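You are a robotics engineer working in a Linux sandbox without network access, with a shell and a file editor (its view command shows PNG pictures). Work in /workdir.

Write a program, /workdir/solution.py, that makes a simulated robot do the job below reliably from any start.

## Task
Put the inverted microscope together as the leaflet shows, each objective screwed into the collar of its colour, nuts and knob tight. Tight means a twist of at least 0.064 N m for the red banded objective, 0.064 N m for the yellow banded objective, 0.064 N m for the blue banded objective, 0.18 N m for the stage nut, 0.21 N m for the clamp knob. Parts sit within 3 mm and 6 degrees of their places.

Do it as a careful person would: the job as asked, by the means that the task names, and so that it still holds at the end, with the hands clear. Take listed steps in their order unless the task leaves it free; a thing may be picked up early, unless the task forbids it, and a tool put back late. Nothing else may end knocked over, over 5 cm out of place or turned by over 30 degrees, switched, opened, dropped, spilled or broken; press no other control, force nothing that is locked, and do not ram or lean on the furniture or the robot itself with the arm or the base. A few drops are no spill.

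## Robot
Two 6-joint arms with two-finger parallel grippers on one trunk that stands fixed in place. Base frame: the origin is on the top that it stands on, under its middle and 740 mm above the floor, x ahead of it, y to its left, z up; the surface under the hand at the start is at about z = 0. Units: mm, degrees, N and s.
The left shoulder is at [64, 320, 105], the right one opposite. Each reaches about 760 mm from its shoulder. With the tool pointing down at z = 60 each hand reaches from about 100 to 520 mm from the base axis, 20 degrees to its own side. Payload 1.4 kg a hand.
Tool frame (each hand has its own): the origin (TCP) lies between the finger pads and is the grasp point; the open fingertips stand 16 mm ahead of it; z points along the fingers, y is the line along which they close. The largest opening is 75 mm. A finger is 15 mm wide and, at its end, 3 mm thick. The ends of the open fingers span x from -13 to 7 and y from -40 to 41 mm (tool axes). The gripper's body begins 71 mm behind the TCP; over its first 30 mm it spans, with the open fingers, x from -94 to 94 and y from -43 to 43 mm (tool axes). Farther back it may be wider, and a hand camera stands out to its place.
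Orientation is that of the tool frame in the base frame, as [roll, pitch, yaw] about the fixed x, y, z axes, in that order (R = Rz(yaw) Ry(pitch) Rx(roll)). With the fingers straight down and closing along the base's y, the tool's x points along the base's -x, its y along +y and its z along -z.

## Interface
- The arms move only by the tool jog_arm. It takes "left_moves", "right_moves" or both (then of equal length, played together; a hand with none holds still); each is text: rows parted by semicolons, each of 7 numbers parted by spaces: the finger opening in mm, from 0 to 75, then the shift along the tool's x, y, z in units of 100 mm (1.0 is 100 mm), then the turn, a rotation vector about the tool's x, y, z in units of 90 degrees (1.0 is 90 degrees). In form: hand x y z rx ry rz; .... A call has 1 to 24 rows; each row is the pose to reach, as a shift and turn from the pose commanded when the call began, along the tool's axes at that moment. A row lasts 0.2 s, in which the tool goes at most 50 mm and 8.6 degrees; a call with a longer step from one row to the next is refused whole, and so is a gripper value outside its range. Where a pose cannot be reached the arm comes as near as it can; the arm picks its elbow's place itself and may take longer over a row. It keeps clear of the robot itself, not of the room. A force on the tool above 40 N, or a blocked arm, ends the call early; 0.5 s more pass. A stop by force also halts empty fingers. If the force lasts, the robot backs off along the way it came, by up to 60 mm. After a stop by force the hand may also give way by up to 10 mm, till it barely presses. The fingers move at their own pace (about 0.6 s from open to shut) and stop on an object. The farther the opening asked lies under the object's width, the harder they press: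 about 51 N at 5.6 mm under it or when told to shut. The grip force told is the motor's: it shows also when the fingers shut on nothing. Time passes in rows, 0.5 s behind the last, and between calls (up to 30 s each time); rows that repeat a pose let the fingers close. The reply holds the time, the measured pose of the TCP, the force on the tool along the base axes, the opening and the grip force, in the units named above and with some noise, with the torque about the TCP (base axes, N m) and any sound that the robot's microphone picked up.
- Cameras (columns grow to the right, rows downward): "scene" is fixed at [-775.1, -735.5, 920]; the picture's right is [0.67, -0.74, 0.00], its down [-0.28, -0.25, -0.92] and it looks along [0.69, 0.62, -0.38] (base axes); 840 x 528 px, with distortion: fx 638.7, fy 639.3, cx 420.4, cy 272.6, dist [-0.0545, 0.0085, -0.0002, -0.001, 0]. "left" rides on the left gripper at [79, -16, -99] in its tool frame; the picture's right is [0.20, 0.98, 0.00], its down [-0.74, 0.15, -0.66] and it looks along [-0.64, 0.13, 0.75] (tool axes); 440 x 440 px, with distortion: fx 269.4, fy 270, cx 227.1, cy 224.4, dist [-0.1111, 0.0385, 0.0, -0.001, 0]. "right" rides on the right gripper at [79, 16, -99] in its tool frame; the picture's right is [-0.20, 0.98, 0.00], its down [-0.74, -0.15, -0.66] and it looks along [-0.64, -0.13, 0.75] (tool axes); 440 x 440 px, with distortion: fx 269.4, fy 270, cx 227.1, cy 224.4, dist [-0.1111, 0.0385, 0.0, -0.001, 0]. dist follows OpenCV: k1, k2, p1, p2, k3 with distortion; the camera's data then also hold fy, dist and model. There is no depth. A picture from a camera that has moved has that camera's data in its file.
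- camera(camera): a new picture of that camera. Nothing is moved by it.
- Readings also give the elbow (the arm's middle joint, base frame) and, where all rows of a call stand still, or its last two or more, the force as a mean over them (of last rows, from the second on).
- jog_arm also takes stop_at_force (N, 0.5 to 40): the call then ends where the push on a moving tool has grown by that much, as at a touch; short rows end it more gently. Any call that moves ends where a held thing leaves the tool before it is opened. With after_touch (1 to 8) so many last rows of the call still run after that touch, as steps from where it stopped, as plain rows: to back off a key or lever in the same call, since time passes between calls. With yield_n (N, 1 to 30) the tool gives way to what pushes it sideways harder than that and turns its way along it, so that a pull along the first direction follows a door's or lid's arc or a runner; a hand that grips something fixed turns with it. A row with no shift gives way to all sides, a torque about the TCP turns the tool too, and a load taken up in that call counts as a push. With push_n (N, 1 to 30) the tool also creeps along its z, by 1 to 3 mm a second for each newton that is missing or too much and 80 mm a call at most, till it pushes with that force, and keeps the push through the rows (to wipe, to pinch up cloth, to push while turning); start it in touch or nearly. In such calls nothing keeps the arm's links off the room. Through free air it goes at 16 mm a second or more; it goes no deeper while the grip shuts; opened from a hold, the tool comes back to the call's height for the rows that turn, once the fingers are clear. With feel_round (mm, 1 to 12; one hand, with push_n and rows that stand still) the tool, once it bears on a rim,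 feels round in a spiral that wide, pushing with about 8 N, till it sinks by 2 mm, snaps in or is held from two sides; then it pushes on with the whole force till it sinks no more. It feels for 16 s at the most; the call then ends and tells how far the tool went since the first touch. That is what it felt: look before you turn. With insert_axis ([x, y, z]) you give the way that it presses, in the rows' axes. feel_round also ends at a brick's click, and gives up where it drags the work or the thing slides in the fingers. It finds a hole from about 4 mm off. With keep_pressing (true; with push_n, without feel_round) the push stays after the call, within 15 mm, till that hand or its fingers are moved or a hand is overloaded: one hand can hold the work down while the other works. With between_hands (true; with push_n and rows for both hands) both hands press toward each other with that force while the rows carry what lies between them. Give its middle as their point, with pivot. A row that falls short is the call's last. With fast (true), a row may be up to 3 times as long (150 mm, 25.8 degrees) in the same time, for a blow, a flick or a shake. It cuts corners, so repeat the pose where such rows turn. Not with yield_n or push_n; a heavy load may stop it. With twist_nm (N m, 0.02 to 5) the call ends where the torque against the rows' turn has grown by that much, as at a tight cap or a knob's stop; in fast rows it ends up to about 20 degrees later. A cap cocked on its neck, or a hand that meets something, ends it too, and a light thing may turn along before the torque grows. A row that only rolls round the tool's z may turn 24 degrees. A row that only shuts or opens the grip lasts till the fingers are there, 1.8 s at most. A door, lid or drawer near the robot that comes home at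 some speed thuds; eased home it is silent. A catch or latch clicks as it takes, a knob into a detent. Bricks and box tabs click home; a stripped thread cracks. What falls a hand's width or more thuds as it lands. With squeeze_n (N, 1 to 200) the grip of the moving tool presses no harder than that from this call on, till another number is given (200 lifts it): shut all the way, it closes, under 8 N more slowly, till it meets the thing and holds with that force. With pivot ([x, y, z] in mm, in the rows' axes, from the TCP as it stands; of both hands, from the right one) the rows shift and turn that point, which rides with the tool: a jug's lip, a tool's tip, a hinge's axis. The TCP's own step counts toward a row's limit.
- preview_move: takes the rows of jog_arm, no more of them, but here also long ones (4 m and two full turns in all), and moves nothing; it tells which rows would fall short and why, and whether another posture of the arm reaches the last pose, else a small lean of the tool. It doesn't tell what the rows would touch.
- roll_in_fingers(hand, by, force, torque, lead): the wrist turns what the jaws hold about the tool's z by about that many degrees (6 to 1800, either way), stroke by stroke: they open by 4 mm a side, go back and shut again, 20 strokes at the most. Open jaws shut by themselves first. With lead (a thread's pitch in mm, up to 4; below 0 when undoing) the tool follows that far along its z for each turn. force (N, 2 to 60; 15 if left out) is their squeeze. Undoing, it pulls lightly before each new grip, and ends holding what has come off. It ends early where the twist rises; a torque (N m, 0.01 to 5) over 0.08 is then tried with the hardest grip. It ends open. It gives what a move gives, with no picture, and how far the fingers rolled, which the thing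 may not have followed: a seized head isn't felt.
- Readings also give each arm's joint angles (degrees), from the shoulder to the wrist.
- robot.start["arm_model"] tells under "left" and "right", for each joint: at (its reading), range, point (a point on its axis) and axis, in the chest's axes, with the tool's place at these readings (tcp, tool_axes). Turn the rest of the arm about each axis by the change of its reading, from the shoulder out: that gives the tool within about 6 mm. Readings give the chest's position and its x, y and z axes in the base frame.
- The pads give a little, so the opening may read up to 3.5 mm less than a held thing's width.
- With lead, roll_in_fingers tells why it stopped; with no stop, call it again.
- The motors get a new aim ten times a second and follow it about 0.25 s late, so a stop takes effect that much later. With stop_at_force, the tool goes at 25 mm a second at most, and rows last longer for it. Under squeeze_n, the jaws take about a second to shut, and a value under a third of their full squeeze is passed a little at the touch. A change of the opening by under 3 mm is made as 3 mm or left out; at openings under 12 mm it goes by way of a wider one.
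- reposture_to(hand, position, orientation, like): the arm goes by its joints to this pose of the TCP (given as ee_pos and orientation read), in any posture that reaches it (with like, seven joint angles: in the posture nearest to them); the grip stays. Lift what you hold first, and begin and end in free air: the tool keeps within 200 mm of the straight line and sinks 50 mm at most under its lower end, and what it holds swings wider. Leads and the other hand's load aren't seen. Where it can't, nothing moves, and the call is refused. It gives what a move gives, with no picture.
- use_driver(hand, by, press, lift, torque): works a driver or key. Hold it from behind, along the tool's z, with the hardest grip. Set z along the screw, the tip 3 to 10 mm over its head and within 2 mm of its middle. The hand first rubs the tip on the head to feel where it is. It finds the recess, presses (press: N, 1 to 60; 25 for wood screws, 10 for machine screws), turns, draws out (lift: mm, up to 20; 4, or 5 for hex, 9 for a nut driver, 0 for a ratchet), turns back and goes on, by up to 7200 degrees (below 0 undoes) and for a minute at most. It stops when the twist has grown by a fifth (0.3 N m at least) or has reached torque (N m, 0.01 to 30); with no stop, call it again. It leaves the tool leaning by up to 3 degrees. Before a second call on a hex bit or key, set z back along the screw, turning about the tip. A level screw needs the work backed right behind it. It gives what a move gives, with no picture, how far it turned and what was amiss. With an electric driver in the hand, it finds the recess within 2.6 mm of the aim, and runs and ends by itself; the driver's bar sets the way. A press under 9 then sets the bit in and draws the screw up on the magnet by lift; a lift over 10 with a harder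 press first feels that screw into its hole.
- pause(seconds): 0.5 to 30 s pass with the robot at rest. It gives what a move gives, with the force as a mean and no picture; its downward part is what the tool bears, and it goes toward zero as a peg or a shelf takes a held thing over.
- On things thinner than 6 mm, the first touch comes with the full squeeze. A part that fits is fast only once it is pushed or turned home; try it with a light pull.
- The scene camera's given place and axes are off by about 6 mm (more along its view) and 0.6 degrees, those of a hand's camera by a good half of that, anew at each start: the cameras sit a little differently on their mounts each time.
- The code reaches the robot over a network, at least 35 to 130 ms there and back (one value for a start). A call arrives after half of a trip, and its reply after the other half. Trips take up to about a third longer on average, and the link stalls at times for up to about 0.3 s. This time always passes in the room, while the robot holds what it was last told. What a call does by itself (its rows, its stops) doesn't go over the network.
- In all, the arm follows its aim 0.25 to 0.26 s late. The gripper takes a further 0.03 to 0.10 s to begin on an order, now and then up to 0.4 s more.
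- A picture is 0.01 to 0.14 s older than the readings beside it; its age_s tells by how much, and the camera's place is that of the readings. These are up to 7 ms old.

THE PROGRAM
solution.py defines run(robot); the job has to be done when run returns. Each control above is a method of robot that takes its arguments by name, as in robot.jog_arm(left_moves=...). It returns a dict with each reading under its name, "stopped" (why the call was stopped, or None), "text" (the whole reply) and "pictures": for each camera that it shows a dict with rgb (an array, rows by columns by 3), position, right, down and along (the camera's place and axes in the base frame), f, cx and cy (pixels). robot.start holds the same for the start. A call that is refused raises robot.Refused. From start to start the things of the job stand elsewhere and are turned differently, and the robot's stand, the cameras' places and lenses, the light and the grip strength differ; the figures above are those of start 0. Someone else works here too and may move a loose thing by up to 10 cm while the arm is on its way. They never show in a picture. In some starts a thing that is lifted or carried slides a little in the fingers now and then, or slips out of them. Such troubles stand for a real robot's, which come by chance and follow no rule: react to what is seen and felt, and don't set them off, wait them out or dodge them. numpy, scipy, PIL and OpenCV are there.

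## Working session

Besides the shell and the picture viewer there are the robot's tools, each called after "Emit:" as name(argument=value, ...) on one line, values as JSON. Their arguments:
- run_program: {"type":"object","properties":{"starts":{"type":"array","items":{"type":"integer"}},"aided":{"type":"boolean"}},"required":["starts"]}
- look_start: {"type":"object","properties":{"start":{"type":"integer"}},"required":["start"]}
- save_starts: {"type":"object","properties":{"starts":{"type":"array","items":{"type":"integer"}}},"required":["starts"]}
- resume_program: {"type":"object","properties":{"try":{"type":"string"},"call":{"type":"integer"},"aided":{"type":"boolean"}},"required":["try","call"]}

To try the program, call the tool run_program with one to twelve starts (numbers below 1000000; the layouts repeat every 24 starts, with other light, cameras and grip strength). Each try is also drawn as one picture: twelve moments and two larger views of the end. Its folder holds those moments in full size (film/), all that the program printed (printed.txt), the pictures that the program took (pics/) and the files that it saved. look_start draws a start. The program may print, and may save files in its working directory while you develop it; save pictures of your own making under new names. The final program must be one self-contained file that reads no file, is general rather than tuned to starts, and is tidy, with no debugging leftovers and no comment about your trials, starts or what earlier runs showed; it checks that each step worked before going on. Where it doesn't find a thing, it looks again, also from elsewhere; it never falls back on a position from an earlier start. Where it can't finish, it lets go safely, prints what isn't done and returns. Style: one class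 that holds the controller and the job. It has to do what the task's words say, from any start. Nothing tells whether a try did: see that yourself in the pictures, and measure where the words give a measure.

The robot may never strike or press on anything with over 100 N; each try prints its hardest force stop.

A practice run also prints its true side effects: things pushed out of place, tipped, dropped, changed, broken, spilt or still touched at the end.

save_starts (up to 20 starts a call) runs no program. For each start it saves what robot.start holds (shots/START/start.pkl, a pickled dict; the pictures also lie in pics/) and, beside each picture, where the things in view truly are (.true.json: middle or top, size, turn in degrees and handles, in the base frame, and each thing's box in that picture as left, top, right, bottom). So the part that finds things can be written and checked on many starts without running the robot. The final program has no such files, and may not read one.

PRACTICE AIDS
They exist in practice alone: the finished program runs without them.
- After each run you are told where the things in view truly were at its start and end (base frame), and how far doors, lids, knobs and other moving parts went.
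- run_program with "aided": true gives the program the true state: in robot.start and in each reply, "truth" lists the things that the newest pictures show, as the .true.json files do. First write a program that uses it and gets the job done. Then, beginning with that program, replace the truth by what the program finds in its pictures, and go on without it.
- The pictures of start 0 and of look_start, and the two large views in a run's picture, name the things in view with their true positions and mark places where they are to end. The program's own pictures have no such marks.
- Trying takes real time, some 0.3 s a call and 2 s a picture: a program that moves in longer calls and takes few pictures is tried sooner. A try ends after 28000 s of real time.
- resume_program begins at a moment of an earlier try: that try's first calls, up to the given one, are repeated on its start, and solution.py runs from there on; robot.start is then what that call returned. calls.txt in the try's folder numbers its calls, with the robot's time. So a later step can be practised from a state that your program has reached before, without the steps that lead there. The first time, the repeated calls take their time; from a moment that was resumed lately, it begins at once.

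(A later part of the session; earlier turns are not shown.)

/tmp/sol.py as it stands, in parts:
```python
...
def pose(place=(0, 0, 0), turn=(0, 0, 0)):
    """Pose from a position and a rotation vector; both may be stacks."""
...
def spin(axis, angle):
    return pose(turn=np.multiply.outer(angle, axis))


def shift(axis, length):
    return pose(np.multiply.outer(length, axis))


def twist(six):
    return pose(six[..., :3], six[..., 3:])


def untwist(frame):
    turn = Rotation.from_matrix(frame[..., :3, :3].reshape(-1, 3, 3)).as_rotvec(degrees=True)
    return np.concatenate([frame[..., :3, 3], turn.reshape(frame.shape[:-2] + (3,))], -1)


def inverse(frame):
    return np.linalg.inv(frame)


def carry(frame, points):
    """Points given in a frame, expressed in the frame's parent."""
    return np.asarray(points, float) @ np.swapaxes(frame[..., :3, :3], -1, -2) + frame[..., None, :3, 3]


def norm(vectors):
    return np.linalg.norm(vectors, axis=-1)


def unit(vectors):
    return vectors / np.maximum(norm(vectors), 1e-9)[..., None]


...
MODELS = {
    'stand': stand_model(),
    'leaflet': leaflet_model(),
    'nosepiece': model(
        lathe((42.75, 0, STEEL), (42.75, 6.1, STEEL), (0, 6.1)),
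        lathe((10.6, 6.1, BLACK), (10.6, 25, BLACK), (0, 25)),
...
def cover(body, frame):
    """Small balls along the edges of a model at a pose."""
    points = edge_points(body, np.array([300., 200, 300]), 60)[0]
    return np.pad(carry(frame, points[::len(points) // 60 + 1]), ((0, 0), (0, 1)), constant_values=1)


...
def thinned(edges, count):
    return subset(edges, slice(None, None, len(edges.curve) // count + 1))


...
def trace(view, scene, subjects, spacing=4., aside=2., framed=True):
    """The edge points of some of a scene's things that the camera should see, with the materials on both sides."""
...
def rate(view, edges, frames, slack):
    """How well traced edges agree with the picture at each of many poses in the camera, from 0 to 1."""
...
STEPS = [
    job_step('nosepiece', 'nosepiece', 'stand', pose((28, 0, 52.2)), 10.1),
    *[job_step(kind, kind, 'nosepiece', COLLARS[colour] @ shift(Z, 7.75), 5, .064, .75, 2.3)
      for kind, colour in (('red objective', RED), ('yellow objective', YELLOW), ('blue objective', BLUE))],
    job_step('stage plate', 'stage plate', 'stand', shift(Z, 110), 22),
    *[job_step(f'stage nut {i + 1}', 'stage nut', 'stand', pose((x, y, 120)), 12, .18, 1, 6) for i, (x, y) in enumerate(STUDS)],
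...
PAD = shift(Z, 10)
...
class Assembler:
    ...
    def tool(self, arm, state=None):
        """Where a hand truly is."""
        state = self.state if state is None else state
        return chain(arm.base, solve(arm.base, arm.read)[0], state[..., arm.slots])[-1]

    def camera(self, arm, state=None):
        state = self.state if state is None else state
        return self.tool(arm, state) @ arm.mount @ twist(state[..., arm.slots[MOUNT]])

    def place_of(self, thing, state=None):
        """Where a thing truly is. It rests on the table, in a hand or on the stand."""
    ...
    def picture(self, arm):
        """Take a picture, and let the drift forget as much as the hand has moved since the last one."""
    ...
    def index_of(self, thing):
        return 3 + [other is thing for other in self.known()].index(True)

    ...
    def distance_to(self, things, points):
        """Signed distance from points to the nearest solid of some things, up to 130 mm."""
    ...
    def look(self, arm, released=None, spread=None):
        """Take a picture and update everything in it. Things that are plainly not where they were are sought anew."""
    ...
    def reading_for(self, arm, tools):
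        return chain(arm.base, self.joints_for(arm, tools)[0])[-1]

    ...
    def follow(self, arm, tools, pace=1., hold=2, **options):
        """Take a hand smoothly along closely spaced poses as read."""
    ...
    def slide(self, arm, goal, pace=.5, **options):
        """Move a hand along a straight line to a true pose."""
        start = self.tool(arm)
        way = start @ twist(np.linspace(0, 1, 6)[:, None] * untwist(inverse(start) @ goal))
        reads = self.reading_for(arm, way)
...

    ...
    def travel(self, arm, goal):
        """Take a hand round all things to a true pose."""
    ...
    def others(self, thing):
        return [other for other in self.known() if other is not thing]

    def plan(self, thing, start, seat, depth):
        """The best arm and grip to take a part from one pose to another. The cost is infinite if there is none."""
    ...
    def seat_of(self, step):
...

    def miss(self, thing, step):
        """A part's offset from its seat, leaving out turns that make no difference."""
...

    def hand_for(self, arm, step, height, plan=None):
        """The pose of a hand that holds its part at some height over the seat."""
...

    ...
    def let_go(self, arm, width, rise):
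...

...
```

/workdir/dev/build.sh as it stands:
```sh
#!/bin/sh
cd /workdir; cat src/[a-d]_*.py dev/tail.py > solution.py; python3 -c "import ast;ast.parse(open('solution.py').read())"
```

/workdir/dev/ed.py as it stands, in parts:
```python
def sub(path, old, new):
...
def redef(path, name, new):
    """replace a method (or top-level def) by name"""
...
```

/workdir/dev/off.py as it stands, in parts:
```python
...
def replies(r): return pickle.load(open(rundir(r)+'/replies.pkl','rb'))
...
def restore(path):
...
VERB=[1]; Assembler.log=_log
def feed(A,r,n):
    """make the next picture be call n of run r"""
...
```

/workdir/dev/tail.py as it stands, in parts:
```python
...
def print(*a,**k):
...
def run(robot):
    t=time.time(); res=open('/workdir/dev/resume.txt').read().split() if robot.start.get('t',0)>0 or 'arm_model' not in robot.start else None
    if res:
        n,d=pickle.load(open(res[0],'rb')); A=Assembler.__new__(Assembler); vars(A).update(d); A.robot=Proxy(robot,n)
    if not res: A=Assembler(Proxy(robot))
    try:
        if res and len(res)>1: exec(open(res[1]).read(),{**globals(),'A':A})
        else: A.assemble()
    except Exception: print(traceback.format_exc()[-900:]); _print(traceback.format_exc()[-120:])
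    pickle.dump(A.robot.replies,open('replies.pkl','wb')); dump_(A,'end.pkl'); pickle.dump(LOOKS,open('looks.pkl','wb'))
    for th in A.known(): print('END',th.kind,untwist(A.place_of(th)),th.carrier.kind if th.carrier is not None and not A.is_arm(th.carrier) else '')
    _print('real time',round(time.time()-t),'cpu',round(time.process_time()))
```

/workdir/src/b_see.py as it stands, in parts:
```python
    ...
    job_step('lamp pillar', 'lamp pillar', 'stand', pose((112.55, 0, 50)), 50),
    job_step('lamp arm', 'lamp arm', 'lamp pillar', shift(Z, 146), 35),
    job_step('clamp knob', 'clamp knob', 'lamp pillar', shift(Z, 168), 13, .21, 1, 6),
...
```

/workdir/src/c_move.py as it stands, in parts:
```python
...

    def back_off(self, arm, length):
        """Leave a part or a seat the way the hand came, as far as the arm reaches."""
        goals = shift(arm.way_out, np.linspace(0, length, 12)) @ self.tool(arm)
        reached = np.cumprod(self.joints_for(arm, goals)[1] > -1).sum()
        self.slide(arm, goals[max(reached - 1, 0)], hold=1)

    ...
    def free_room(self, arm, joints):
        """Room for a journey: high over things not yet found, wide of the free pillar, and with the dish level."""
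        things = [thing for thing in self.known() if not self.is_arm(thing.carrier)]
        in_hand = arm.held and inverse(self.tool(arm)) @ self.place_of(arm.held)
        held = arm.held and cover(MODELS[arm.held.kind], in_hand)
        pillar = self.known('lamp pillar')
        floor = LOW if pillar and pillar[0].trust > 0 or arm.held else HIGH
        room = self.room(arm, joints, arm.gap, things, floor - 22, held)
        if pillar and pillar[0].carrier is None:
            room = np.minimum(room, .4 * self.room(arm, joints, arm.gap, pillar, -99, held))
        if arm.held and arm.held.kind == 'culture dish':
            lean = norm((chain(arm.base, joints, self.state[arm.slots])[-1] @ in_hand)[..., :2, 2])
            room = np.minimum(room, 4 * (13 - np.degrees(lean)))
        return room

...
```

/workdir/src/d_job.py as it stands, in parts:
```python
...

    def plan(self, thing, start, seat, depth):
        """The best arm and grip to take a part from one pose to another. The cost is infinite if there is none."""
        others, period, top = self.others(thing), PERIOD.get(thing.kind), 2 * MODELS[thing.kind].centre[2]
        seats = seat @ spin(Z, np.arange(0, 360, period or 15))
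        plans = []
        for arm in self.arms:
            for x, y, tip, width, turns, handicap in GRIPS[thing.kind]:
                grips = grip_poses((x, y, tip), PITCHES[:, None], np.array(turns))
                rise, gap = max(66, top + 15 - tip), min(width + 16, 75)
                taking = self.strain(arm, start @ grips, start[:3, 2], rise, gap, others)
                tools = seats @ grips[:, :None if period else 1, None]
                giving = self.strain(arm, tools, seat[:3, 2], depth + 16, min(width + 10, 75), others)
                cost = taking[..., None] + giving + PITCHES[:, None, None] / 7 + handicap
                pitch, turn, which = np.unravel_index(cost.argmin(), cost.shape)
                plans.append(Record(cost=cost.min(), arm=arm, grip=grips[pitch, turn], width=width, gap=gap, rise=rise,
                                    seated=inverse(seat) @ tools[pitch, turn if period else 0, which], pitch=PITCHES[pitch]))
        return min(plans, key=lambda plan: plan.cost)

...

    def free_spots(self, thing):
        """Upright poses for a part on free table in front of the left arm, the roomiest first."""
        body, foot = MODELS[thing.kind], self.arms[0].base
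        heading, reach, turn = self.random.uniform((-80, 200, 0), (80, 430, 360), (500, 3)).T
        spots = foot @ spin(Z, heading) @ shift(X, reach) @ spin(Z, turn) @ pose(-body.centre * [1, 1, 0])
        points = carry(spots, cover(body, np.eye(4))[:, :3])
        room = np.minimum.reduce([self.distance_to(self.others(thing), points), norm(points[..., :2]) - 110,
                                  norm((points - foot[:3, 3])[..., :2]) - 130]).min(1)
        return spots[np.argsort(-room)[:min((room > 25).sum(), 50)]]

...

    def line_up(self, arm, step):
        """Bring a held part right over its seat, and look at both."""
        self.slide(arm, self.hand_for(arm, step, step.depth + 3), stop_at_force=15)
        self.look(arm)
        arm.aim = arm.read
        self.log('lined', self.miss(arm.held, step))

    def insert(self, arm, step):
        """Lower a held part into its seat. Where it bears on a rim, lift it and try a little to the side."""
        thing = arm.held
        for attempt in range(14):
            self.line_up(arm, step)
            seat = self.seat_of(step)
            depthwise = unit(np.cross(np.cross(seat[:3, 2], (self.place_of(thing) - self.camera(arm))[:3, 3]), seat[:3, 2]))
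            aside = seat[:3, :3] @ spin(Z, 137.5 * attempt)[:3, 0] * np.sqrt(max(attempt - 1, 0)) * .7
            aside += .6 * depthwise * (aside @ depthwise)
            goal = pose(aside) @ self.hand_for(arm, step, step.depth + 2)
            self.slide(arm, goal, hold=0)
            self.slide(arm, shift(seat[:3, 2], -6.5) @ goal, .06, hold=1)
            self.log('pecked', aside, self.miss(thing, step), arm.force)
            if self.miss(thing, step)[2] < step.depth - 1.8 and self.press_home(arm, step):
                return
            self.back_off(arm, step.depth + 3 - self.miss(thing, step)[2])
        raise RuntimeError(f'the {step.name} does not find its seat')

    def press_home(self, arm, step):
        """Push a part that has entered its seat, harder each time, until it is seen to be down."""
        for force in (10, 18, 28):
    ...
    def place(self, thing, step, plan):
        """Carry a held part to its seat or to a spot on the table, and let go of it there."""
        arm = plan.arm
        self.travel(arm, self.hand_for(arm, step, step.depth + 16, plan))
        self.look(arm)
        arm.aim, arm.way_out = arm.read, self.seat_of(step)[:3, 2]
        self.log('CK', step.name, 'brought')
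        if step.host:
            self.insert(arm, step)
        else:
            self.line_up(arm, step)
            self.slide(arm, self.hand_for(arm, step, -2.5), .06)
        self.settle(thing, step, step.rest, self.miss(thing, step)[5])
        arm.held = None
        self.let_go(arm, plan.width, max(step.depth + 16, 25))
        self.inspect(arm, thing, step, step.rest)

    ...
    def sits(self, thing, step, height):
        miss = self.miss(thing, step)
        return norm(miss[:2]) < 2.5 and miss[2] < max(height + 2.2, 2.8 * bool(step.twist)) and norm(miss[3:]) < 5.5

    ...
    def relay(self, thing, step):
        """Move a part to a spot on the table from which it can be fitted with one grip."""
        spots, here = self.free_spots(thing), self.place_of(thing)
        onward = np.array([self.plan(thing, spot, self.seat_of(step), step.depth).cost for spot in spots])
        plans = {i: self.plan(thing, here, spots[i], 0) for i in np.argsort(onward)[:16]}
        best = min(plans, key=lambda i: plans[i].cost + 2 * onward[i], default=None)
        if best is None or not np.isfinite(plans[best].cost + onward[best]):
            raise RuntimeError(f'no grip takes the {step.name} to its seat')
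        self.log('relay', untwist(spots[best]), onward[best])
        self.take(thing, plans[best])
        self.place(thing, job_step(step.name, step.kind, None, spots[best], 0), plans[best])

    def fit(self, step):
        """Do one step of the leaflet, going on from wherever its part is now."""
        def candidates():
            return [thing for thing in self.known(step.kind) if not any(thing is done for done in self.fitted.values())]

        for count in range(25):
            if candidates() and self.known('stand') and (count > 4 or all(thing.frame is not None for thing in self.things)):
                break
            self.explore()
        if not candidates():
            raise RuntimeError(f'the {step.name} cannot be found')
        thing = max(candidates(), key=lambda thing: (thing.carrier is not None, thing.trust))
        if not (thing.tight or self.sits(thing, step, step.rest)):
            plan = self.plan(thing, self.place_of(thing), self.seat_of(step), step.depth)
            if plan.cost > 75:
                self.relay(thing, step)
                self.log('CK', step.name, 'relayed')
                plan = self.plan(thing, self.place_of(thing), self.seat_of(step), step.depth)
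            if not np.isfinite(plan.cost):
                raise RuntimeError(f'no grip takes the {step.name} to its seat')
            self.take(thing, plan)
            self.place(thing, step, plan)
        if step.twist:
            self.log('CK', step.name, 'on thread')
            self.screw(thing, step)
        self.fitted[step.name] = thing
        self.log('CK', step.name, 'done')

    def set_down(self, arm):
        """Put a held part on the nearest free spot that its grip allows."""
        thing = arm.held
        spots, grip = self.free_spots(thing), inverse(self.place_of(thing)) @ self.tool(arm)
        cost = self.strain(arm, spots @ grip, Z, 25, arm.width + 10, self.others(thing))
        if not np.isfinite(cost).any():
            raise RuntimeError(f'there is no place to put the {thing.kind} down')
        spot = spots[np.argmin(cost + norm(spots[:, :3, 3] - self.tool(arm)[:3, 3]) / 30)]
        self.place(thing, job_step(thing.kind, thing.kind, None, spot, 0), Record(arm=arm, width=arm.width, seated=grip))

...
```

View /workdir/v/a.png

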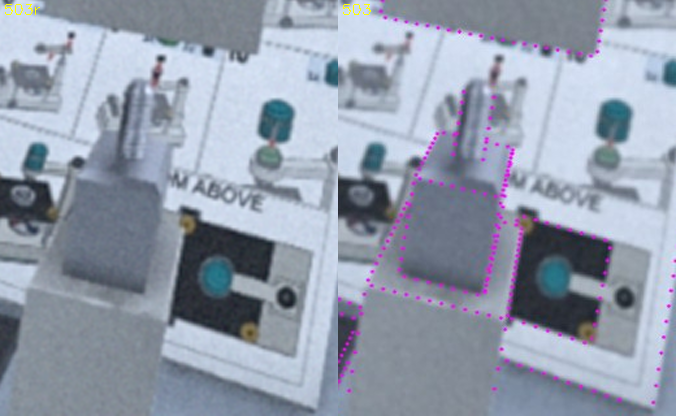

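```bash
cd /workdir && cp -r src src_026 && cat > /tmp/e.py <<'EOF'
import sys; sys.path.insert(0,'/workdir/dev')
from ed import *
sub('c',"""            room = np.minimum(room, .4 * self.room(arm, joints, arm.gap, pillar, -99, held))
""","""            beside = self.room(arm, joints, arm.gap, pillar, -99, held)
            room = np.minimum(room, np.maximum(.4 * beside, beside - 35))
""")
sub('c','''    def back_off(self, arm, length):''','''    def creep(self, arm, goal):
        """Move a hand slowly by what it lacks to a true pose, adding to whatever push it has."""
        lacking = inverse(arm.read) @ self.reading_for(arm, goal)
        self.follow(arm, np.array([arm.aim, arm.aim @ lacking]), .06, hold=1)

    def back_off(self, arm, length):''')
redef('b','job_step','''
def job_step(name, kind, host, seat, depth, twist=0., lead=1., rest=0., hover=16.):
    """A part, what it goes on, its final pose there, how far it slides on, and how much higher it is brought.

    A screwed part also has the torque that makes it tight, its lead, and the height at which its thread takes.
    """
    return Record(name=name, kind=kind, host=host, seat=seat, depth=depth, twist=twist, lead=lead, rest=rest,
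                  clear=depth + hover)
''')
sub('b',"shift(Z, 146), 35)","shift(Z, 146), 22, hover=29)")
sub('d',"def plan(self, thing, start, seat, depth):","def plan(self, thing, start, seat, clear):")
sub('d',"seat[:3, 2], depth + 16, min(","seat[:3, 2], clear, min(")
redef('d','free_spots','''
    def free_spots(self, thing, arm):
        """Upright poses for a part on free table in front of an arm, the roomiest first."""
        body, first = MODELS[thing.kind], -80 if arm.name == 'left' else -10
        heading, reach, turn = self.random.uniform((first, 200, 0), (80, 480, 360), (1500, 3)).T
        spots = arm.base @ spin(Z, heading) @ shift(X, reach) @ spin(Z, turn) @ pose(-body.centre * [1, 1, 0])
        points = carry(spots, cover(body, np.eye(4))[:, :3])
        room = np.minimum.reduce([self.distance_to(self.others(thing), points), norm(points[..., :2]) - 110,
                                  norm((points - arm.base[:3, 3])[..., :2]) - 130]).min(1)
        return spots[np.argsort(-room)[:(room > 25).sum()]]
''')
redef('d','line_up','''
    def line_up(self, arm, step):
        """Bring a held part right over its seat, and look at both."""
        self.slide(arm, self.hand_for(arm, step, step.depth + 7), stop_at_force=15)
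        self.look(arm)
        arm.aim = arm.aim @ twist(untwist(inverse(arm.aim) @ arm.read) / 2)
        self.log('lined', self.miss(arm.held, step))
''')
redef('d','insert','''
    def insert(self, arm, step):
        """Lower a held part into its seat. Where it bears on a rim, lift it and try a little to the side."""
        thing = arm.held
        for attempt in range(14):
            self.line_up(arm, step)
            seat = self.seat_of(step)
            depthwise = unit(np.cross(np.cross(seat[:3, 2], (self.place_of(thing) - self.camera(arm))[:3, 3]), seat[:3, 2]))
            aside = seat[:3, :3] @ spin(Z, 137.5 * attempt)[:3, 0] * np.sqrt(max(attempt - 1, 0)) * .7
            aside = pose(aside + .6 * depthwise * (aside @ depthwise))
            self.slide(arm, aside @ self.hand_for(arm, step, step.depth + 2.5), .06, hold=1)
            self.log('  above', self.miss(thing, step), arm.force)
            arm.aim, idle = arm.read, arm.force
            self.creep(arm, aside @ self.hand_for(arm, step, step.depth - 4))
            self.log('pecked', aside[:3, 3], self.miss(thing, step), arm.force)
            if self.miss(thing, step)[2] < step.depth - 1.8 and self.press_home(arm, step, aside, idle):
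                return
            self.back_off(arm, step.depth + 7 - self.miss(thing, step)[2])
        raise RuntimeError(f'the {step.name} does not find its seat')
''')
redef('d','press_home','''
    def press_home(self, arm, step, aside, idle):
        """Push a part that has entered its seat on in short steps, until it is seen to be down."""
        thing, axis = arm.held, self.seat_of(step)[:3, 2]
        for _ in range(int(step.depth / 3) + 8):
            push = (arm.force - idle) @ axis
            if self.miss(thing, step)[2] < step.rest + .5 or push > 9:
                self.look(arm)
                height = self.miss(thing, step)[2]
                self.log('seen', self.miss(thing, step))
                if height < step.rest + (1.7 if push < 25 else np.clip((step.depth - step.rest) / 2, 1.7, 3)):
                    return True
                if push > 25 or step.depth > 15 and height > step.depth - 4:
                    break
            self.creep(arm, aside @ self.hand_for(arm, step, max(self.miss(thing, step)[2] - 5, step.rest - 2)))
            self.log('pressed', self.miss(thing, step), arm.force - idle, untwist(inverse(arm.read) @ arm.aim))
        return False
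''')
sub('d',"self.travel(arm, self.hand_for(arm, step, step.depth + 16, plan))","self.travel(arm, self.hand_for(arm, step, step.clear, plan))")
sub('d',"self.let_go(arm, plan.width, max(step.depth + 16, 25))","self.let_go(arm, plan.width, max(step.clear, 25))")
sub('d',"""        spots, here = self.free_spots(thing), self.place_of(thing)
        onward = np.array([self.plan(thing, spot, self.seat_of(step), step.depth).cost for spot in spots])
        plans = {i: self.plan(thing, here, spots[i], 0) for i in np.argsort(onward)[:16]}""","""        spots, here = self.free_spots(thing, self.arms[0])[:180:3], self.place_of(thing)
        onward = np.array([self.plan(thing, spot, self.seat_of(step), step.clear).cost for spot in spots])
        plans = {i: self.plan(thing, here, spots[i], 16) for i in np.argsort(onward)[:16]}""")
sub('d',"""            plan = self.plan(thing, self.place_of(thing), self.seat_of(step), step.depth)
            if plan.cost""","""            plan = self.plan(thing, self.place_of(thing), self.seat_of(step), step.clear)
            if plan.cost""")
sub('d',"""                plan = self.plan(thing, self.place_of(thing), self.seat_of(step), step.depth)
""","""                plan = self.plan(thing, self.place_of(thing), self.seat_of(step), step.clear)
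""")
sub('d',"spots, grip = self.free_spots(thing), inverse","spots, grip = self.free_spots(thing, arm), inverse")
sub('d',"2.8 * bool(step.twist)","3.2 * bool(step.twist)")
EOF
python3 /tmp/e.py && cat > dev/e6.py <<'EOF'
arm=[a for a in A.arms if a.held][0]; th=arm.held; st=[s for s in STEPS if s.kind==th.kind and s.name not in A.fitted][0]
rng=np.random.default_rng(2)
for k in range(6):
    A.log('=== trial',k)
    A.insert(arm,st)
    A.back_off(arm,st.clear-A.miss(th,st)[2])
    A.slide(arm,pose(rng.normal(size=3)*[6,6,0])@A.hand_for(arm,st,st.clear+15),1,hold=0); A.slide(arm,A.hand_for(arm,st,st.clear),1); A.look(arm); arm.aim=arm.read
EOF
echo "/workdir/runs/026_start2/ck/446.pkl /workdir/dev/e6.py" > dev/resume.txt; dev/build.sh
```

```text
(no output)
```

Emit:
resume_program(try="026_start2", call=446)

```text
start 2: the program ran to its end; ended at 1216 s after 148 calls; force stops 0; side effects: im pillar is still touched; picture: runs/029_start2/film.png
truly, at the start (base frame, mm): microscope stand middle [308.0, 295.0, 66.0], turned -74.0 degrees; nosepiece middle [220.0, 548.0, 13.0], turned -81.0 degrees; stage plate middle [211.0, 1.0, 5.0], turned -75.0 degrees; culture dish middle [205.0, -155.0, 7.0], turned -83.0 degrees; lamp pillar middle [380.0, -172.0, 91.0], turned -114.0 degrees; lamp arm middle [457.0, -85.0, 11.0], turned -100.0 degrees; condenser middle [442.0, 538.0, 24.0], turned -110.0 degrees; light filter middle [341.0, -39.0, 7.0], turned -109.0 degrees; lamp housing middle [494.0, 618.0, 25.0], turned -119.0 degrees; eyepiece middle [322.0, 606.0, 27.0], turned -129.0 degrees; eyecup middle [424.0, 605.0, 10.0], turned -98.0 degrees; eyepiece middle [461.0, 693.0, 27.0], turned -99.0 degrees; eyecup middle [349.0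, 680.0, 10.0], turned -115.0 degrees; red banded objective middle [273.0, 658.0, 17.0], turned -84.0 degrees; yellow banded objective middle [270.0, 699.0, 20.0], turned -100.0 degrees; blue banded objective middle [136.0, 570.0, 23.0], turned -57.0 degrees
truly, at the end (base frame, mm): microscope stand middle [304.0, 292.0, 66.0], turned -76.0 degrees; nosepiece middle [312.0, 256.0, 65.0], turned -78.0 degrees; stage plate middle [306.0, 283.0, 115.0], turned -76.0 degrees; dish ring middle [306.0, 284.0, 122.0], turned 154.0 degrees; culture dish middle [307.0, 284.0, 132.0], turned -6.0 degrees; lamp pillar middle [339.0, 176.0, 191.0], turned -73.0 degrees; lamp arm middle [457.0, -85.0, 11.0], turned -100.0 degrees; condenser middle [442.0, 538.0, 24.0], turned -110.0 degrees; light filter middle [341.0, -39.0, 7.0], turned -109.0 degrees; lamp housing middle [494.0, 618.0, 25.0], turned -119.0 degrees; eyepiece middle [322.0, 606.0, 27.0], turned -129.0 degrees; eyepiece middle [461.0, 693.0, 27.0], turned -99.0 degrees; eyecup middle [349.0, 680.0, 10.0], turned -115.0 degrees; red banded objective middle [307.0, 284.0, 77.0], turned 156.0 degrees; blue banded objective middle [292.0, 238.0, 83.0], turned -136.0 degrees; stage nut middle [350.0, 364.0, 127.0], turned -54.0 degrees

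    raise RuntimeError(f'the {step.name} does not find its seat')
RuntimeError: the lamp pillar does not find its seat

real time 875 cpu 50
```

```bash
cd /workdir && grep -vE "\] look|^END" runs/029_start2/log.txt | cut -c1-170 | head -90
```

```text
[446 979s] === trial 0
[448 980s] lined [-1.05 -2.33 55.81 -0.01 -0.   -0.08]
[449 983s]   above [-0.45 -0.96 52.26  0.04 -0.19  0.13] [ 1.  -1.2 -0.3]
[450 985s] pecked [0. 0. 0.] [ 1.05  0.48 47.16  0.24 -0.16  0.13] [-1.1 -0.6  2.9]
[451 986s] pressed [-0.09  2.46 45.55  0.61 -0.05 -0.11] [-3.   0.3  4.4] [ 4.03  0.81  2.08 -0.17  0.84  0.18]
[452 988s] pressed [-0.14  5.78 43.09  0.97  0.19 -0.1 ] [-4.7  1.7  2.2] [ 8.15  1.35  0.78 -0.18  1.83 -0.03]
[453 990s] pressed [ 0.29  5.5  41.53  1.06  0.34 -0.15] [-0.9  1.6  7.7] [12.52  2.65  0.27 -0.15  2.9  -0.37]
[454 992s] pressed [ 0.54  4.88 40.16  1.11 -0.04 -0.21] [-2.4  0.8 11.8] [16.69  3.36  0.41 -0.41  4.   -0.47]
[455 992s] seen [-0.07  5.52 41.55  1.05  0.16 -0.23]
[456 994s] pressed [ 0.11  4.82 40.15  1.03 -0.09 -0.28] [-3.2  1.3 12.6] [20.85  3.67 -0.1  -0.73  5.09 -0.56]
[457 994s] seen [-0.09  5.25 40.72  1.11 -0.09 -0.13]
[458 997s] pressed [ 0.14  4.81 38.8   0.84  0.22 -0.09] [-2.7  2.5 15.7] [25.01  4.67 -0.89 -0.66  5.97 -0.77]
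[459 997s] seen [-0.25  5.21 39.61  0.97  0.2  -0.05]
[460 999s] pressed [-0.24  4.93 37.26  1.03  0.26 -0.01] [-2.2  3.2 14.6] [28.29  5.26 -2.   -0.54  7.05 -0.97]
[461 999s] seen [-0.81  6.04 38.65  1.51  0.01  0.16]
[462 1003s] pressed [-0.78  5.24 37.93  1.19  0.14  0.2 ] [-3.3  4.2 14.9] [32.95  4.91 -2.21 -0.34  8.26 -0.95]
[463 1003s] seen [-0.28  4.81 38.37  1.46  0.17  0.05]
[464 1006s] pressed [-1.06  4.15 36.07  1.02 -0.07  0.1 ] [-4.8  3.2 19.3] [36.45  4.37 -2.66 -0.37  9.33 -0.8 ]
[465 1006s] seen [-0.37  5.34 37.33  1.3  -0.26  0.13]
[466 1009s] pressed [-0.71  3.48 35.02  0.9   0.25  0.01] [-4.6  5.1 21.2] [39.44  4.14 -2.96 -0.16 10.28 -0.95]
[467 1009s] seen [-0.22  4.69 36.2   1.13  0.2   0.05]
[468 1012s] pressed [-0.45  4.08 35.16  0.9  -0.06  0.1 ] [-7.4  1.6 29.3] [43.95  4.16 -3.32 -0.17 11.23 -0.87]
[469 1012s] seen [ 0.32  4.91 35.92  1.2  -0.16  0.13]
[472 1017s] lined [ 1.33  0.48 54.04 -0.31  0.03  0.16]
[473 1020s]   above [ 0.82 -1.22 53.22 -0.37  0.08 -0.04] [ 1.7 -1.6 -0.6]
[474 1022s] pecked [0. 0. 0.] [ 1.61  1.66 48.26  0.55 -0.59  0.22] [-0.2 -0.8  1. ]
[477 1025s] lined [ 0.03  1.36 53.16  0.7   0.01  0.06]
[478 1028s]   above [-0.12  0.82 52.56  0.43 -0.17  0.16] [-0.2 -1.2 -0.7]
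[479 1029s] pecked [-1.04 -0.42 -0.  ] [ 0.01  0.38 46.92  0.18  0.25  0.1 ] [ 1.1 -1.7  1.1]
[480 1031s] pressed [-0.1   0.69 46.09  0.42 -0.05  0.12] [-0.4  2.1  4.7] [5.06 0.55 1.67 0.26 0.62 0.  ]
[481 1033s] pressed [-0.47  0.8  39.42  0.4   0.14  0.05] [ 1.6 -0.4  3. ] [ 4.37  0.17 -0.2   0.36  1.02 -0.07]
[482 1035s] pressed [-0.1   0.5  35.99  0.41  0.07 -0.23] [0.1 0.8 4.5] [ 6.02  0.18  0.21  0.21  1.42 -0.27]
[483 1036s] pressed [-0.41  0.43 32.39  0.3   0.12 -0.15] [0.9 0.7 6.6] [ 7.71 -0.01  0.35  0.15  1.72 -0.45]
[484 1038s] pressed [-0.39  0.76 29.12  0.4   0.19 -0.18] [-0.4  1.   7.7] [ 9.67 -0.01  0.55  0.11  2.12 -0.7 ]
[485 1040s] pressed [-0.62  0.41 26.44  0.29  0.31 -0.12] [-1.7  2.2  9.8] [12.04  0.05  1.18  0.2   2.42 -1.01]
[486 1040s] seen [-0.34  1.48 26.56  0.44  0.63 -0.37]
[487 1043s] pressed [ 0.12  0.65 22.18  0.47  0.17 -0.22] [-2.7 -0.2  9. ] [12.82  0.58  0.69  0.11  2.92 -1.28]
[488 1043s] seen [-0.2   1.61 21.94  0.6   0.25 -0.25]
[489 1045s] pressed [ 0.31  0.79 18.19  0.56 -0.15 -0.29] [-0.3  1.   9.9] [14.04  0.49  0.56 -0.26  3.54 -1.37]
[490 1045s] seen [-0.13  1.57 18.18  0.64 -0.06 -0.15]
[491 1048s] pressed [-0.08  1.04 15.74  0.44  0.11 -0.22] [-3.3  1.3 12.8] [16.83  0.74  0.9  -0.28  4.06 -1.58]
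[492 1048s] seen [-0.13  1.46 16.15  0.51  0.09 -0.13]
[493 1050s] pressed [ 0.29  0.2  12.66  0.1   0.14  0.16] [-2.9  2.7 12.4] [18.68  1.04  0.68 -0.01  4.2  -1.54]
[494 1050s] seen [-0.06  0.24 12.51  0.16  0.15  0.15]
[495 1053s] pressed [ 0.15 -0.71  8.01 -0.03  0.08  0.25] [-0.4  2.7 12.4] [19.1   1.33  0.16  0.27  4.19 -1.47]
[496 1053s] seen [-0.1  -0.07  7.74  0.06  0.12  0.32]
[497 1056s] pressed [ 0.21 -0.45  1.52 -0.08 -0.3   0.05] [ 0.9 -0.1  9.3] [18.84  0.67 -1.66  0.14  4.18 -1.24]
[498 1056s] seen [ 0.4  -0.69  1.12 -0.1  -0.28  0.05]
[502 1061s] === trial 1
[504 1063s] lined [ 0.15 -2.03 56.68 -0.32 -0.01  0.1 ]
[505 1066s]   above [-0.77 -0.11 53.46 -0.02  0.17 -0.38] [ 0.6 -2.4 -0.6]
[506 1068s] pecked [0. 0. 0.] [ 0.43 -0.22 47.05  0.04 -0.16 -0.16] [-1.9 -2.7  3.2]
[507 1069s] pressed [ 0.41 -0.76 40.54  0.01  0.23 -0.21] [0.6 1.  1.8] [-1.19  0.93  0.58 -0.24  0.03 -0.3 ]
[508 1071s] pressed [ 0.02 -0.47 36.24 -0.28 -0.01 -0.22] [-1.6  2.2  1.8] [-0.45  0.95  0.88 -0.4  -0.25 -0.44]
[509 1073s] pressed [-0.   -0.31 31.68 -0.07  0.01 -0.23] [-1.9  2.3  3.9] [-0.19  0.97  1.31 -0.57 -0.32 -0.6 ]
[510 1074s] pressed [-0.27  0.17 26.22 -0.09  0.21 -0.2 ] [-3.  -0.1  5.2] [-0.33  1.13  0.74 -0.58 -0.4  -0.9 ]
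[511 1076s] pressed [-0.29  0.12 21.04  0.05  0.09 -0.06] [-2.8  1.   5.2] [-0.48  1.    0.65 -0.58 -0.36 -1.  ]
[512 1078s] pressed [-0.32  0.24 16.74  0.17 -0.03 -0.12] [-3.6  0.9  5.9] [-0.04  0.6   1.25 -0.69 -0.2  -1.06]
[513 1080s] pressed [-0.51  1.04 14.26  0.57  0.23 -0.01] [-4.7  2.9  7. ] [ 1.59  0.74  3.06 -0.59  0.36 -1.22]
[514 1082s] pressed [-1.07  1.02 10.2   0.11  0.42 -0.18] [-8.9  0.8  6.2] [ 2.77  0.67  3.03 -0.46  0.49 -1.66]
[515 1083s] pressed [-0.7   0.94  6.    0.06 -0.05 -0.21] [-11.3  -1.7  11.2] [ 4.04 -0.18  2.92 -0.65  0.55 -1.76]
[516 1083s] seen [-0.29  1.14  6.75  0.23  0.06 -0.46]
[517 1086s] pressed [-0.11  0.86  3.39  0.12  0.18 -0.52] [-9.9  1.1 15. ] [ 5.57  0.04  3.59 -0.93  0.76 -2.23]
[518 1086s] seen [-0.27  1.35  4.1   0.21  0.16 -0.44]
[519 1089s] pressed [-0.86  1.68 -0.4   0.37  0.54 -0.06] [-10.4   0.6  13.5] [ 6.28  0.6   3.14 -0.58  1.18 -2.66]
[520 1089s] seen [-0.81  1.64 -0.74  0.38  0.61 -0.07]
[524 1095s] === trial 2
[526 1098s] lined [ 0.93  2.83 59.44  0.29 -0.31  0.3 ]
[527 1101s]   above [ 1.73  7.55 59.21  1.52 -0.65  0.37] [-2.9  0.4  6.4]
[528 1104s] pecked [0. 0. 0.] [ 2.6  21.31 58.13  4.46 -0.83  1.29] [-2.9 -0.9 14.6]
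[531 1107s] lined [ 4.02 13.94 60.63  2.5  -0.65  1.12]
[532 1112s]   above [ 4.39 12.61 60.07  2.47 -0.85  0.85] [ 0.8 -0.6  7.4]
[533 1114s] pecked [0. 0. 0.] [ 2.76 12.38 56.05  2.68 -1.02  0.41] [-3.  -0.2 14. ]
[536 1118s] lined [ 3.62 10.58 60.16  1.56 -0.7   0.68]
[537 1122s]   above [ 2.45  8.96 59.15  1.94 -0.78  0.46] [0.4 1.3 8. ]
[538 1124s] pecked [-1.04 -0.42 -0.  ] [ 1.27  8.66 55.25  2.55 -0.63  0.32] [-1.7  0.6 18.5]
[541 1127s] lined [ 0.04  1.72 57.73  0.44 -0.02 -0.07]
[542 1130s]   above [ 0.65  1.02 55.34  0.44 -0.12 -0.32] [-1.  -0.2 17.3]
[543 1133s] pecked [ 1.31 -0.19  0.  ] [-0.04  5.67 51.69  1.44  0.08 -0.18] [-3.4 -1.5 24.3]
[546 1135s] lined [ 1.29  4.6  57.45  0.84 -0.15  0.65]
[547 1139s]   above [ 0.97  4.16 55.74  0.88 -0.6   0.17] [ 0.1 -1.1 16.6]
[548 1141s] pecked [-0.55  1.08  0.  ] [-0.94  3.32 51.61  1.02 -0.19 -0.17] [-5.4 -0.3 23. ]
[551 1144s] lined [ 1.1   3.15 57.09  0.61  0.01  0.16]
[552 1147s]   above [ 2.26  1.92 54.24  0.57  0.25 -0.17] [ 0.6  1.8 14.6]
[553 1149s] pecked [-0.9  -1.56 -0.  ] [-0.19  1.43 51.33  0.95 -0.23 -0.09] [-2.5 -0.5 23.6]
[556 1151s] lined [ 0.92  1.53 56.34  0.03 -0.21  0.12]
[557 1155s]   above [ 0.12  1.22 53.7  -0.19 -0.58  0.12] [-1.5 -1.7 18.9]
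[558 1157s] pecked [2.2  1.18 0.  ] [-0.48  4.18 51.01  0.79 -0.23 -0.19] [-4.2  0.4 26.9]
[561 1160s] lined [ 1.27  2.37 56.71  0.3  -0.04  0.01]
[562 1163s]   above [ 0.59 -0.6  53.85  0.39 -0.27  0.12] [ 0.3 -0.5 17.3]
```

```bash
cd /workdir && grep -E "\] look" runs/029_start2/log.txt | cut -c1-110 | sed -n '1p;9p;10p;24,28p'; python3 dev/ov.py 029_start2 448 469 526r 526 s=.5 cols=2 2>&1 | tail -3
```

```text
[448 980s] look left 207/300 s2 plate76 nut60 ring61 pillar59
[469 1012s] look left 228/330 s77 stand79 plate74 nut41 ring70 pillar53
[472 1017s] look left 130/254 s41 plate35 nut38 ring26 pillar58 housing66
[524 1095s] look left 86/138 s25 plate68 nut37 ring58 pillar33 housing66
[526 1098s] look left 102/144 s12 plate59 nut38 ring66 pillar32 housing69
[531 1107s] look left 87/132 s25 plate51 ring64 pillar33 housing67
[536 1118s] look left 141/273 s36 plate52 ring55 pillar40 housing64
[541 1127s] look left 123/244 s21 plate43 nut53 ring17 pillar48
```

View /workdir/v/a.png

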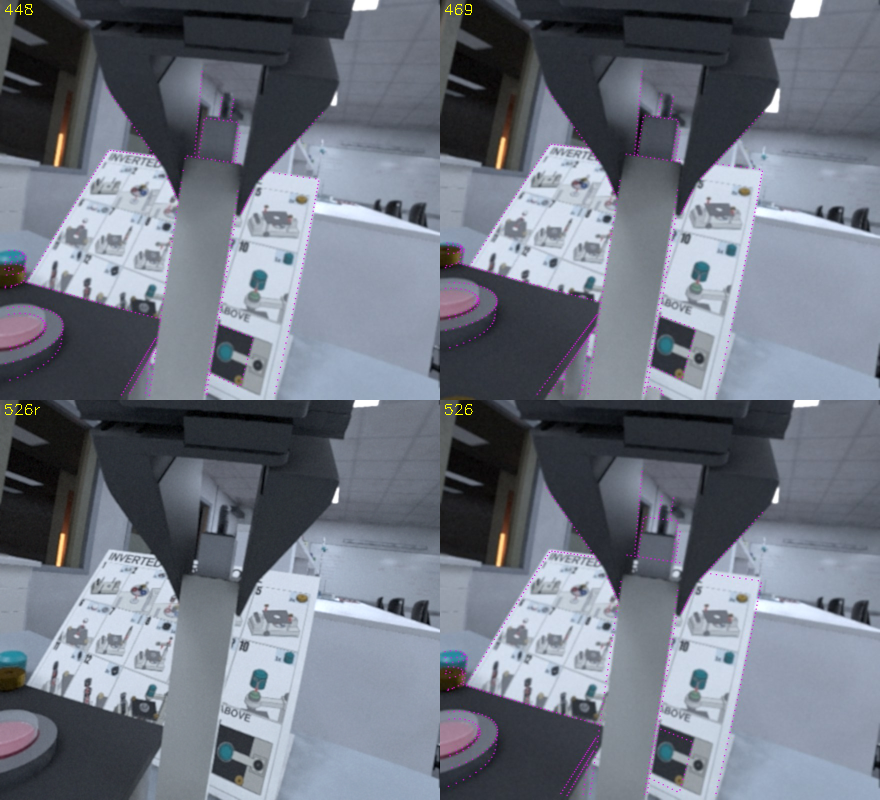

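```bash
cd /workdir && cat dev/off.py; sed -n '/^def rate/,/^def /p;/^def thinned/,/^def /p;/^def trace/,/^def /p' src/a_head.py; grep -h "slip " runs/026_start*/log.txt | cut -c1-120 | head -40
```

```text
import sys,pickle,time,os
import numpy as np
np.set_printoptions(precision=2,suppress=True,linewidth=180)
for f in sorted(os.listdir('/workdir/src')):
    if f[0] in 'abcd' and f.endswith('.py'): SRC=globals().get('SRC','')+open('/workdir/src/'+f).read()
open('/tmp/sol.py','w').write(SRC); sys.path.insert(0,'/tmp')
from sol import *
import sol
def overlay(A,view,scale=2,gain=1.3,extra=(),state=None,box=(0,0,440,400),text=''):
    im=cv2.resize((np.clip(view.image/255*gain,0,1)**.8*255).astype('uint8'),None,fx=scale,fy=scale,interpolation=cv2.INTER_CUBIC)
    st=A.state if state is None else state
    sc=A.scene(view.arm,st)+[(MODELS[k],inverse(A.camera(view.arm,st))@T) for k,T in extra]
    e=trace(view,sc,range(len(sc)),3)
    for u,o in zip((e.pixel+.5)*scale-.5,e.owner): cv2.circle(im,(int(u[0]*16),int(u[1]*16)),12,(255,0,255) if o<len(sc)-len(extra) else (255,255,0),-1,cv2.LINE_AA,4)
    im=np.ascontiguousarray(im[int(box[1]*scale):int(box[3]*scale),int(box[0]*scale):int(box[2]*scale)][::-1,::-1]); cv2.putText(im,text,(3,14),0,.5,(255,255,0)); return im
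def save(name,ims,cols=2):
    h=max(i.shape[0] for i in ims); w=max(i.shape[1] for i in ims); M=np.zeros((h*((len(ims)+cols-1)//cols),w*cols,3),'uint8')
    for k,i in enumerate(ims): M[h*(k//cols):h*(k//cols)+i.shape[0],w*(k%cols):w*(k%cols)+i.shape[1]]=i
    cv2.imwrite(name,M[:,:,::-1])
class Fake:
    def __init__(s,start): s.start=start; s.next=start
    def camera(s,camera): return s.next
import json,glob,copy
def rundir(r): return sorted(glob.glob(f'/workdir/runs/{r}*'))[-1]
import functools
@functools.cache
def replies(r): return pickle.load(open(rundir(r)+'/replies.pkl','rb'))
def picfile(r,n):
    cams=[x[0] for x in replies(r) if x[1]=='camera']; fs=sorted(glob.glob(f'{rundir(r)}/pics/*.png'),key=lambda f:int(f.split('/')[-1].split('_')[0]))
    return fs[len(fs)-len(cams)+cams.index(n)]
def shot(r,n):
    f=picfile(r,n); d=json.load(open(f[:-4]+'.json')); d['rgb']=cv2.imread(f)[:,:,::-1]; return {'pictures':{f.split('_')[-1][:-4]:d}}
def restore(path):
    n,d=pickle.load(open(path,'rb')); A=Assembler.__new__(Assembler); vars(A).update(d); A.robot=Fake(None); return A
def _log(A,*w):
    if VERB[0]: print(*[round(float(x),2) if isinstance(x,(float,np.floating)) else x for x in w if not isinstance(x,Record)])
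VERB=[1]; Assembler.log=_log
def feed(A,r,n):
    """make the next picture be call n of run r"""
    R={x[0]:x for x in replies(r)}; k=max([k for k in R if k<n and 'left_finger_gap' in R[k][3]],default=None)
    if k: A.note(R[k][3])
    A.robot.next=shot(r,n); return A.arms[R[n][2]['camera']=='right']
def merits(A,view): return ' '.join(f"{t.kind}:{100*view.merit[id(t)]:.0f}" for t in A.known() if id(t) in view.merit)
def thinned(edges, count):
    return subset(edges, slice(None, None, len(edges.curve) // count + 1))


def slack_for(body):
def trace(view, scene, subjects, spacing=4., aside=2., framed=True):
    """The edge points of some of a scene's things that the camera should see, with the materials on both sides."""
    focal, parts = view.lens[0, 0], []
    for index in subjects:
        body, frame = scene[index]
        local, tangent, curve = edge_points(body, inverse(frame)[:3, 3], focal / spacing)
        parts.append((local, carry(frame, local), tangent @ frame[:3, :3].T, curve + 1000 * index))
    local, point, tangent, curve = map(np.concatenate, zip(*parts))
    pixel, distance = project(view, point), norm(point)
    along = project(view, point + .1 * tangent) - pixel
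    edges = Record(local=local, point=point, pixel=pixel, normal=unit(along)[:, ::-1] * [1, -1], curve=curve, owner=curve // 1000)
    edges = subset(edges, (point[:, 2] > 20) & (norm(along) * distance > .025 * focal) & (in_picture(view, pixel) | (not framed)))
    edges = subset(edges, cast(scene, unit(edges.point))[0] > norm(edges.point) - .8)
    step = np.c_[edges.normal, 0 * edges.curve] * edges.point[:, 2:] * aside / focal
    depth, material, owner = (x.reshape(2, -1).T for x in cast(scene, unit(np.r_[edges.point - step, edges.point + step])))
    edges.sides = material
    covered = (owner != edges.owner[:, None]) & (depth < norm(edges.point)[:, None] - 5)
    return subset(edges, ~covered.any(1))


def colour_steps(edges):
def rate(view, edges, frames, slack):
    """How well traced edges agree with the picture at each of many poses in the camera, from 0 to 1."""
    maps = likeness(view, slack)
    pixel = project(view, carry(frames, edges.local).astype(np.float32))
    shown = in_picture(view, pixel)

    def read(layer, where):
        u, v = np.clip(where + .5, 0, np.array(maps.shape[:0:-1]) - 1).astype(int).transpose(2, 0, 1)
        return maps[layer, v, u], view.open[v, u]

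    direction = np.round(np.arctan2(edges.normal[:, 1], edges.normal[:, 0]) * 8 / np.pi).astype(int) % 8
    edge, free = read(direction + len(COLOURS), pixel)
    colour = [read(edges.sides[:, i], pixel + k * (slack + 1) * edges.normal)[0] for i, k in enumerate((-1, 1))]
    weight = np.where(edges.sides[:, 0] == edges.sides[:, 1], .4, 1)
    seen = weight * shown * free
    agreement = (.15 + .85 * edge) * (.1 + .9 * colour[0]) ** .5 * (.1 + .9 * colour[1]) ** .5
    return (agreement * seen).sum(1) / (.75 * seen.sum(1) + .25 * weight.sum() + 2)
[223 500s] slip stage plate [-1.38 -0.06  0.95  0.02 -0.7   0.03] 0.68 0.48
[521 1104s] slip lamp arm [ 0.   -0.   -1.82 -0.    0.    0.08] 0.68 0.58
[531 1122s] slip clamp knob [-0.79 -0.12 -1.03  0.08 -1.89 -0.13] 0.64 0.46
[545 1145s] slip clamp knob [-0.    0.   -1.56  0.   -0.   -0.12] 0.71 0.52
[662 1396s] slip light filter [-0.49  0.03 -0.57 -0.03 -0.19  0.14] 0.5 0.4
[677 1422s] slip light filter [ 3.71  0.2   4.15 -0.22 -3.73  0.76] 0.42 0.34
[719 1490s] slip eyepiece [-0.27  0.1  -2.08  0.05  1.08 -0.02] 0.67 0.51
[740 1519s] slip eyepiece [-0.78  0.04 -0.82  0.03  0.38 -0.09] 0.66 0.53
[769 1559s] slip eyecup [-2.57  0.13  1.94 -0.32  1.73 -0.05] 0.74 0.57
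[778 1572s] slip eyecup [ 0.7   0.14 -0.5  -0.08  7.15  0.47] 0.64 0.49
[794 1597s] slip eyecup [-2.85  0.   -0.7  -0.01  1.17 -0.09] 0.73 0.34
[103 241s] slip red objective [ 0.   -0.    2.47  0.   -0.   -0.37] 0.53 0.46
[113 259s] slip yellow objective [-0.63 -0.01 -1.24  0.11 -0.46  0.01] 0.68 0.49
[316 702s] slip stage nut [-1.66 -0.02 -0.52 -0.11 -0.9  -0.07] 0.67 0.21
[399 894s] slip dish ring [-0.28 -0.02 -1.46  0.01  0.45 -0.01] 0.77 0.68
[425 944s] slip culture dish [ 1.13  0.01 -0.55  0.05  2.18 -0.11] 0.55 0.49
[431 951s] slip culture dish [ 2.14  0.03 -1.23 -0.21 -2.75  0.03] 0.67 0.58
[504 1055s] slip lamp pillar [-0.16 -4.31  7.44  0.6  -1.52  0.44] 0.52 0.41
[512 1065s] slip lamp pillar [ 0.   -0.   -4.52  0.    0.    0.28] 0.34 0.3
[116 271s] slip red objective [-0.   -0.    1.8   0.   -0.    0.15] 0.51 0.45
[231 528s] slip stage plate [-1.29 -0.13  2.6   0.05 -0.83 -0.01] 0.62 0.48
[332 752s] slip stage nut [-0.73  0.02 -2.79 -0.02 -0.83 -0.07] 0.58 0.13
[47 117s] slip nosepiece [ 1.1  -0.03 -0.38  0.05 -0.04 -0.04] 0.64 0.57
[114 255s] slip red objective [ 0.   -0.    2.3   0.    0.    0.13] 0.53 0.44
[175 386s] slip blue objective [-0.21  0.01 -1.09 -0.04 -0.05 -0.04] 0.62 0.53
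[220 477s] slip stage plate [-0.64 -0.02  0.38  0.   -0.26 -0.  ] 0.63 0.56
[248 519s] slip stage nut [-0.49 -0.08 -0.54  0.14  0.75 -0.06] 0.64 0.55
[326 694s] slip stage nut [-0.9  -0.1  -2.8   0.33 -1.54 -0.12] 0.6 0.19
[509 1106s] slip culture dish [ 0.79  0.03  0.03 -0.02  0.66 -0.  ] 0.48 0.42
[110 252s] slip red objective [-0.   -0.    2.33 -0.   -0.   -0.23] 0.53 0.45
[163 370s] slip yellow objective [-0.1  -0.95  0.76  0.97 -0.27 -0.05] 0.59 0.51
[225 519s] slip stage plate [-1.56 -0.01  1.12 -0.   -0.36  0.01] 0.62 0.46
[323 739s] slip stage nut [-0.11  0.06 -0.87 -0.04 -0.39 -0.07] 0.67 0.55
[413 944s] slip dish ring [-0.64 -0.02 -0.49  0.03 -0.03 -0.03] 0.77 0.68
[436 983s] slip culture dish [-0.26 -0.01 -1.62 -0.1   0.02 -0.1 ] 0.66 0.53
[441 995s] slip culture dish [ 1.3   0.05 -0.33 -0.12  3.34 -0.17] 0.51 0.44
[445 1000s] slip culture dish [ 0.73  0.08 -0.22 -0.02 -2.78  0.15] 0.62 0.54
[511 1104s] slip lamp arm [-2.47  0.39 -2.21  0.42  3.26 -0.22] 0.59 0.46
[546 1153s] slip lamp arm [-2.29 -0.06  1.06  0.09  0.8   0.03] 0.56 0.49
[557 1169s] slip lamp arm [-3.12  0.02  1.9  -0.03  1.37 -0.01] 0.49 0.43
```

```bash
cd /workdir && cat > dev/t16.py <<'EOF'
from off import *
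VERB[0]=0
A=restore('/workdir/runs/026_start2/ck/446.pkl'); A.things
R=replies('029'); cams=[x[0] for x in R if x[1]=='camera']
for n in cams:
    arm=feed(A,'029',n)
    if n>=498 and n<=536:
        B=copy.deepcopy(A); b=B.arms[0]; view=B.picture(b); th=b.held
        scene,index=B.scene(b,B.state),B.index_of(th)
        edges=thinned(trace(view,scene,[index],4,3),120); edges.local,about=edges.point,scene[index][1]@inverse(th.frame)@PAD
        ax=np.linalg.inv(B.tool(b))[:3,:3]@B.place_of(th)[:3,2]
        mv=about@pose(np.arange(-14,5,1)[:,None]*ax)@inverse(about)
        print(n,len(edges.curve),(rate(view,edges,mv,2)*100).round().astype(int))
    v=A.look(arm)
    if n>536: break
EOF
cd dev && python3 t16.py
```

```text
498 75 [46 47 48 51 53 54 53 55 59 60 60 62 63 69 73 72 70 67 65]
502 87 [54 54 55 57 58 58 57 60 61 63 64 65 66 71 73 71 70 69 68]
504 87 [51 53 55 55 56 57 59 62 61 61 61 63 66 72 73 70 67 65 65]
516 78 [49 49 49 49 49 53 54 56 56 56 57 60 62 67 70 70 65 65 64]
518 76 [47 46 48 49 51 53 53 55 59 58 59 62 64 67 70 69 67 65 61]
520 74 [48 48 50 51 53 53 55 55 58 60 62 62 61 65 71 69 66 64 62]
524 87 [56 55 54 56 58 63 65 62 62 62 62 62 63 63 61 61 61 59 57]
526 87 [53 53 54 54 56 59 62 62 62 61 61 62 63 63 61 61 59 59 58]
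531 87 [51 51 55 55 55 57 59 62 64 62 60 60 62 63 60 61 61 60 60]
536 87 [53 53 55 57 57 57 61 64 66 65 62 62 65 65 65 64 59 58 57]
```

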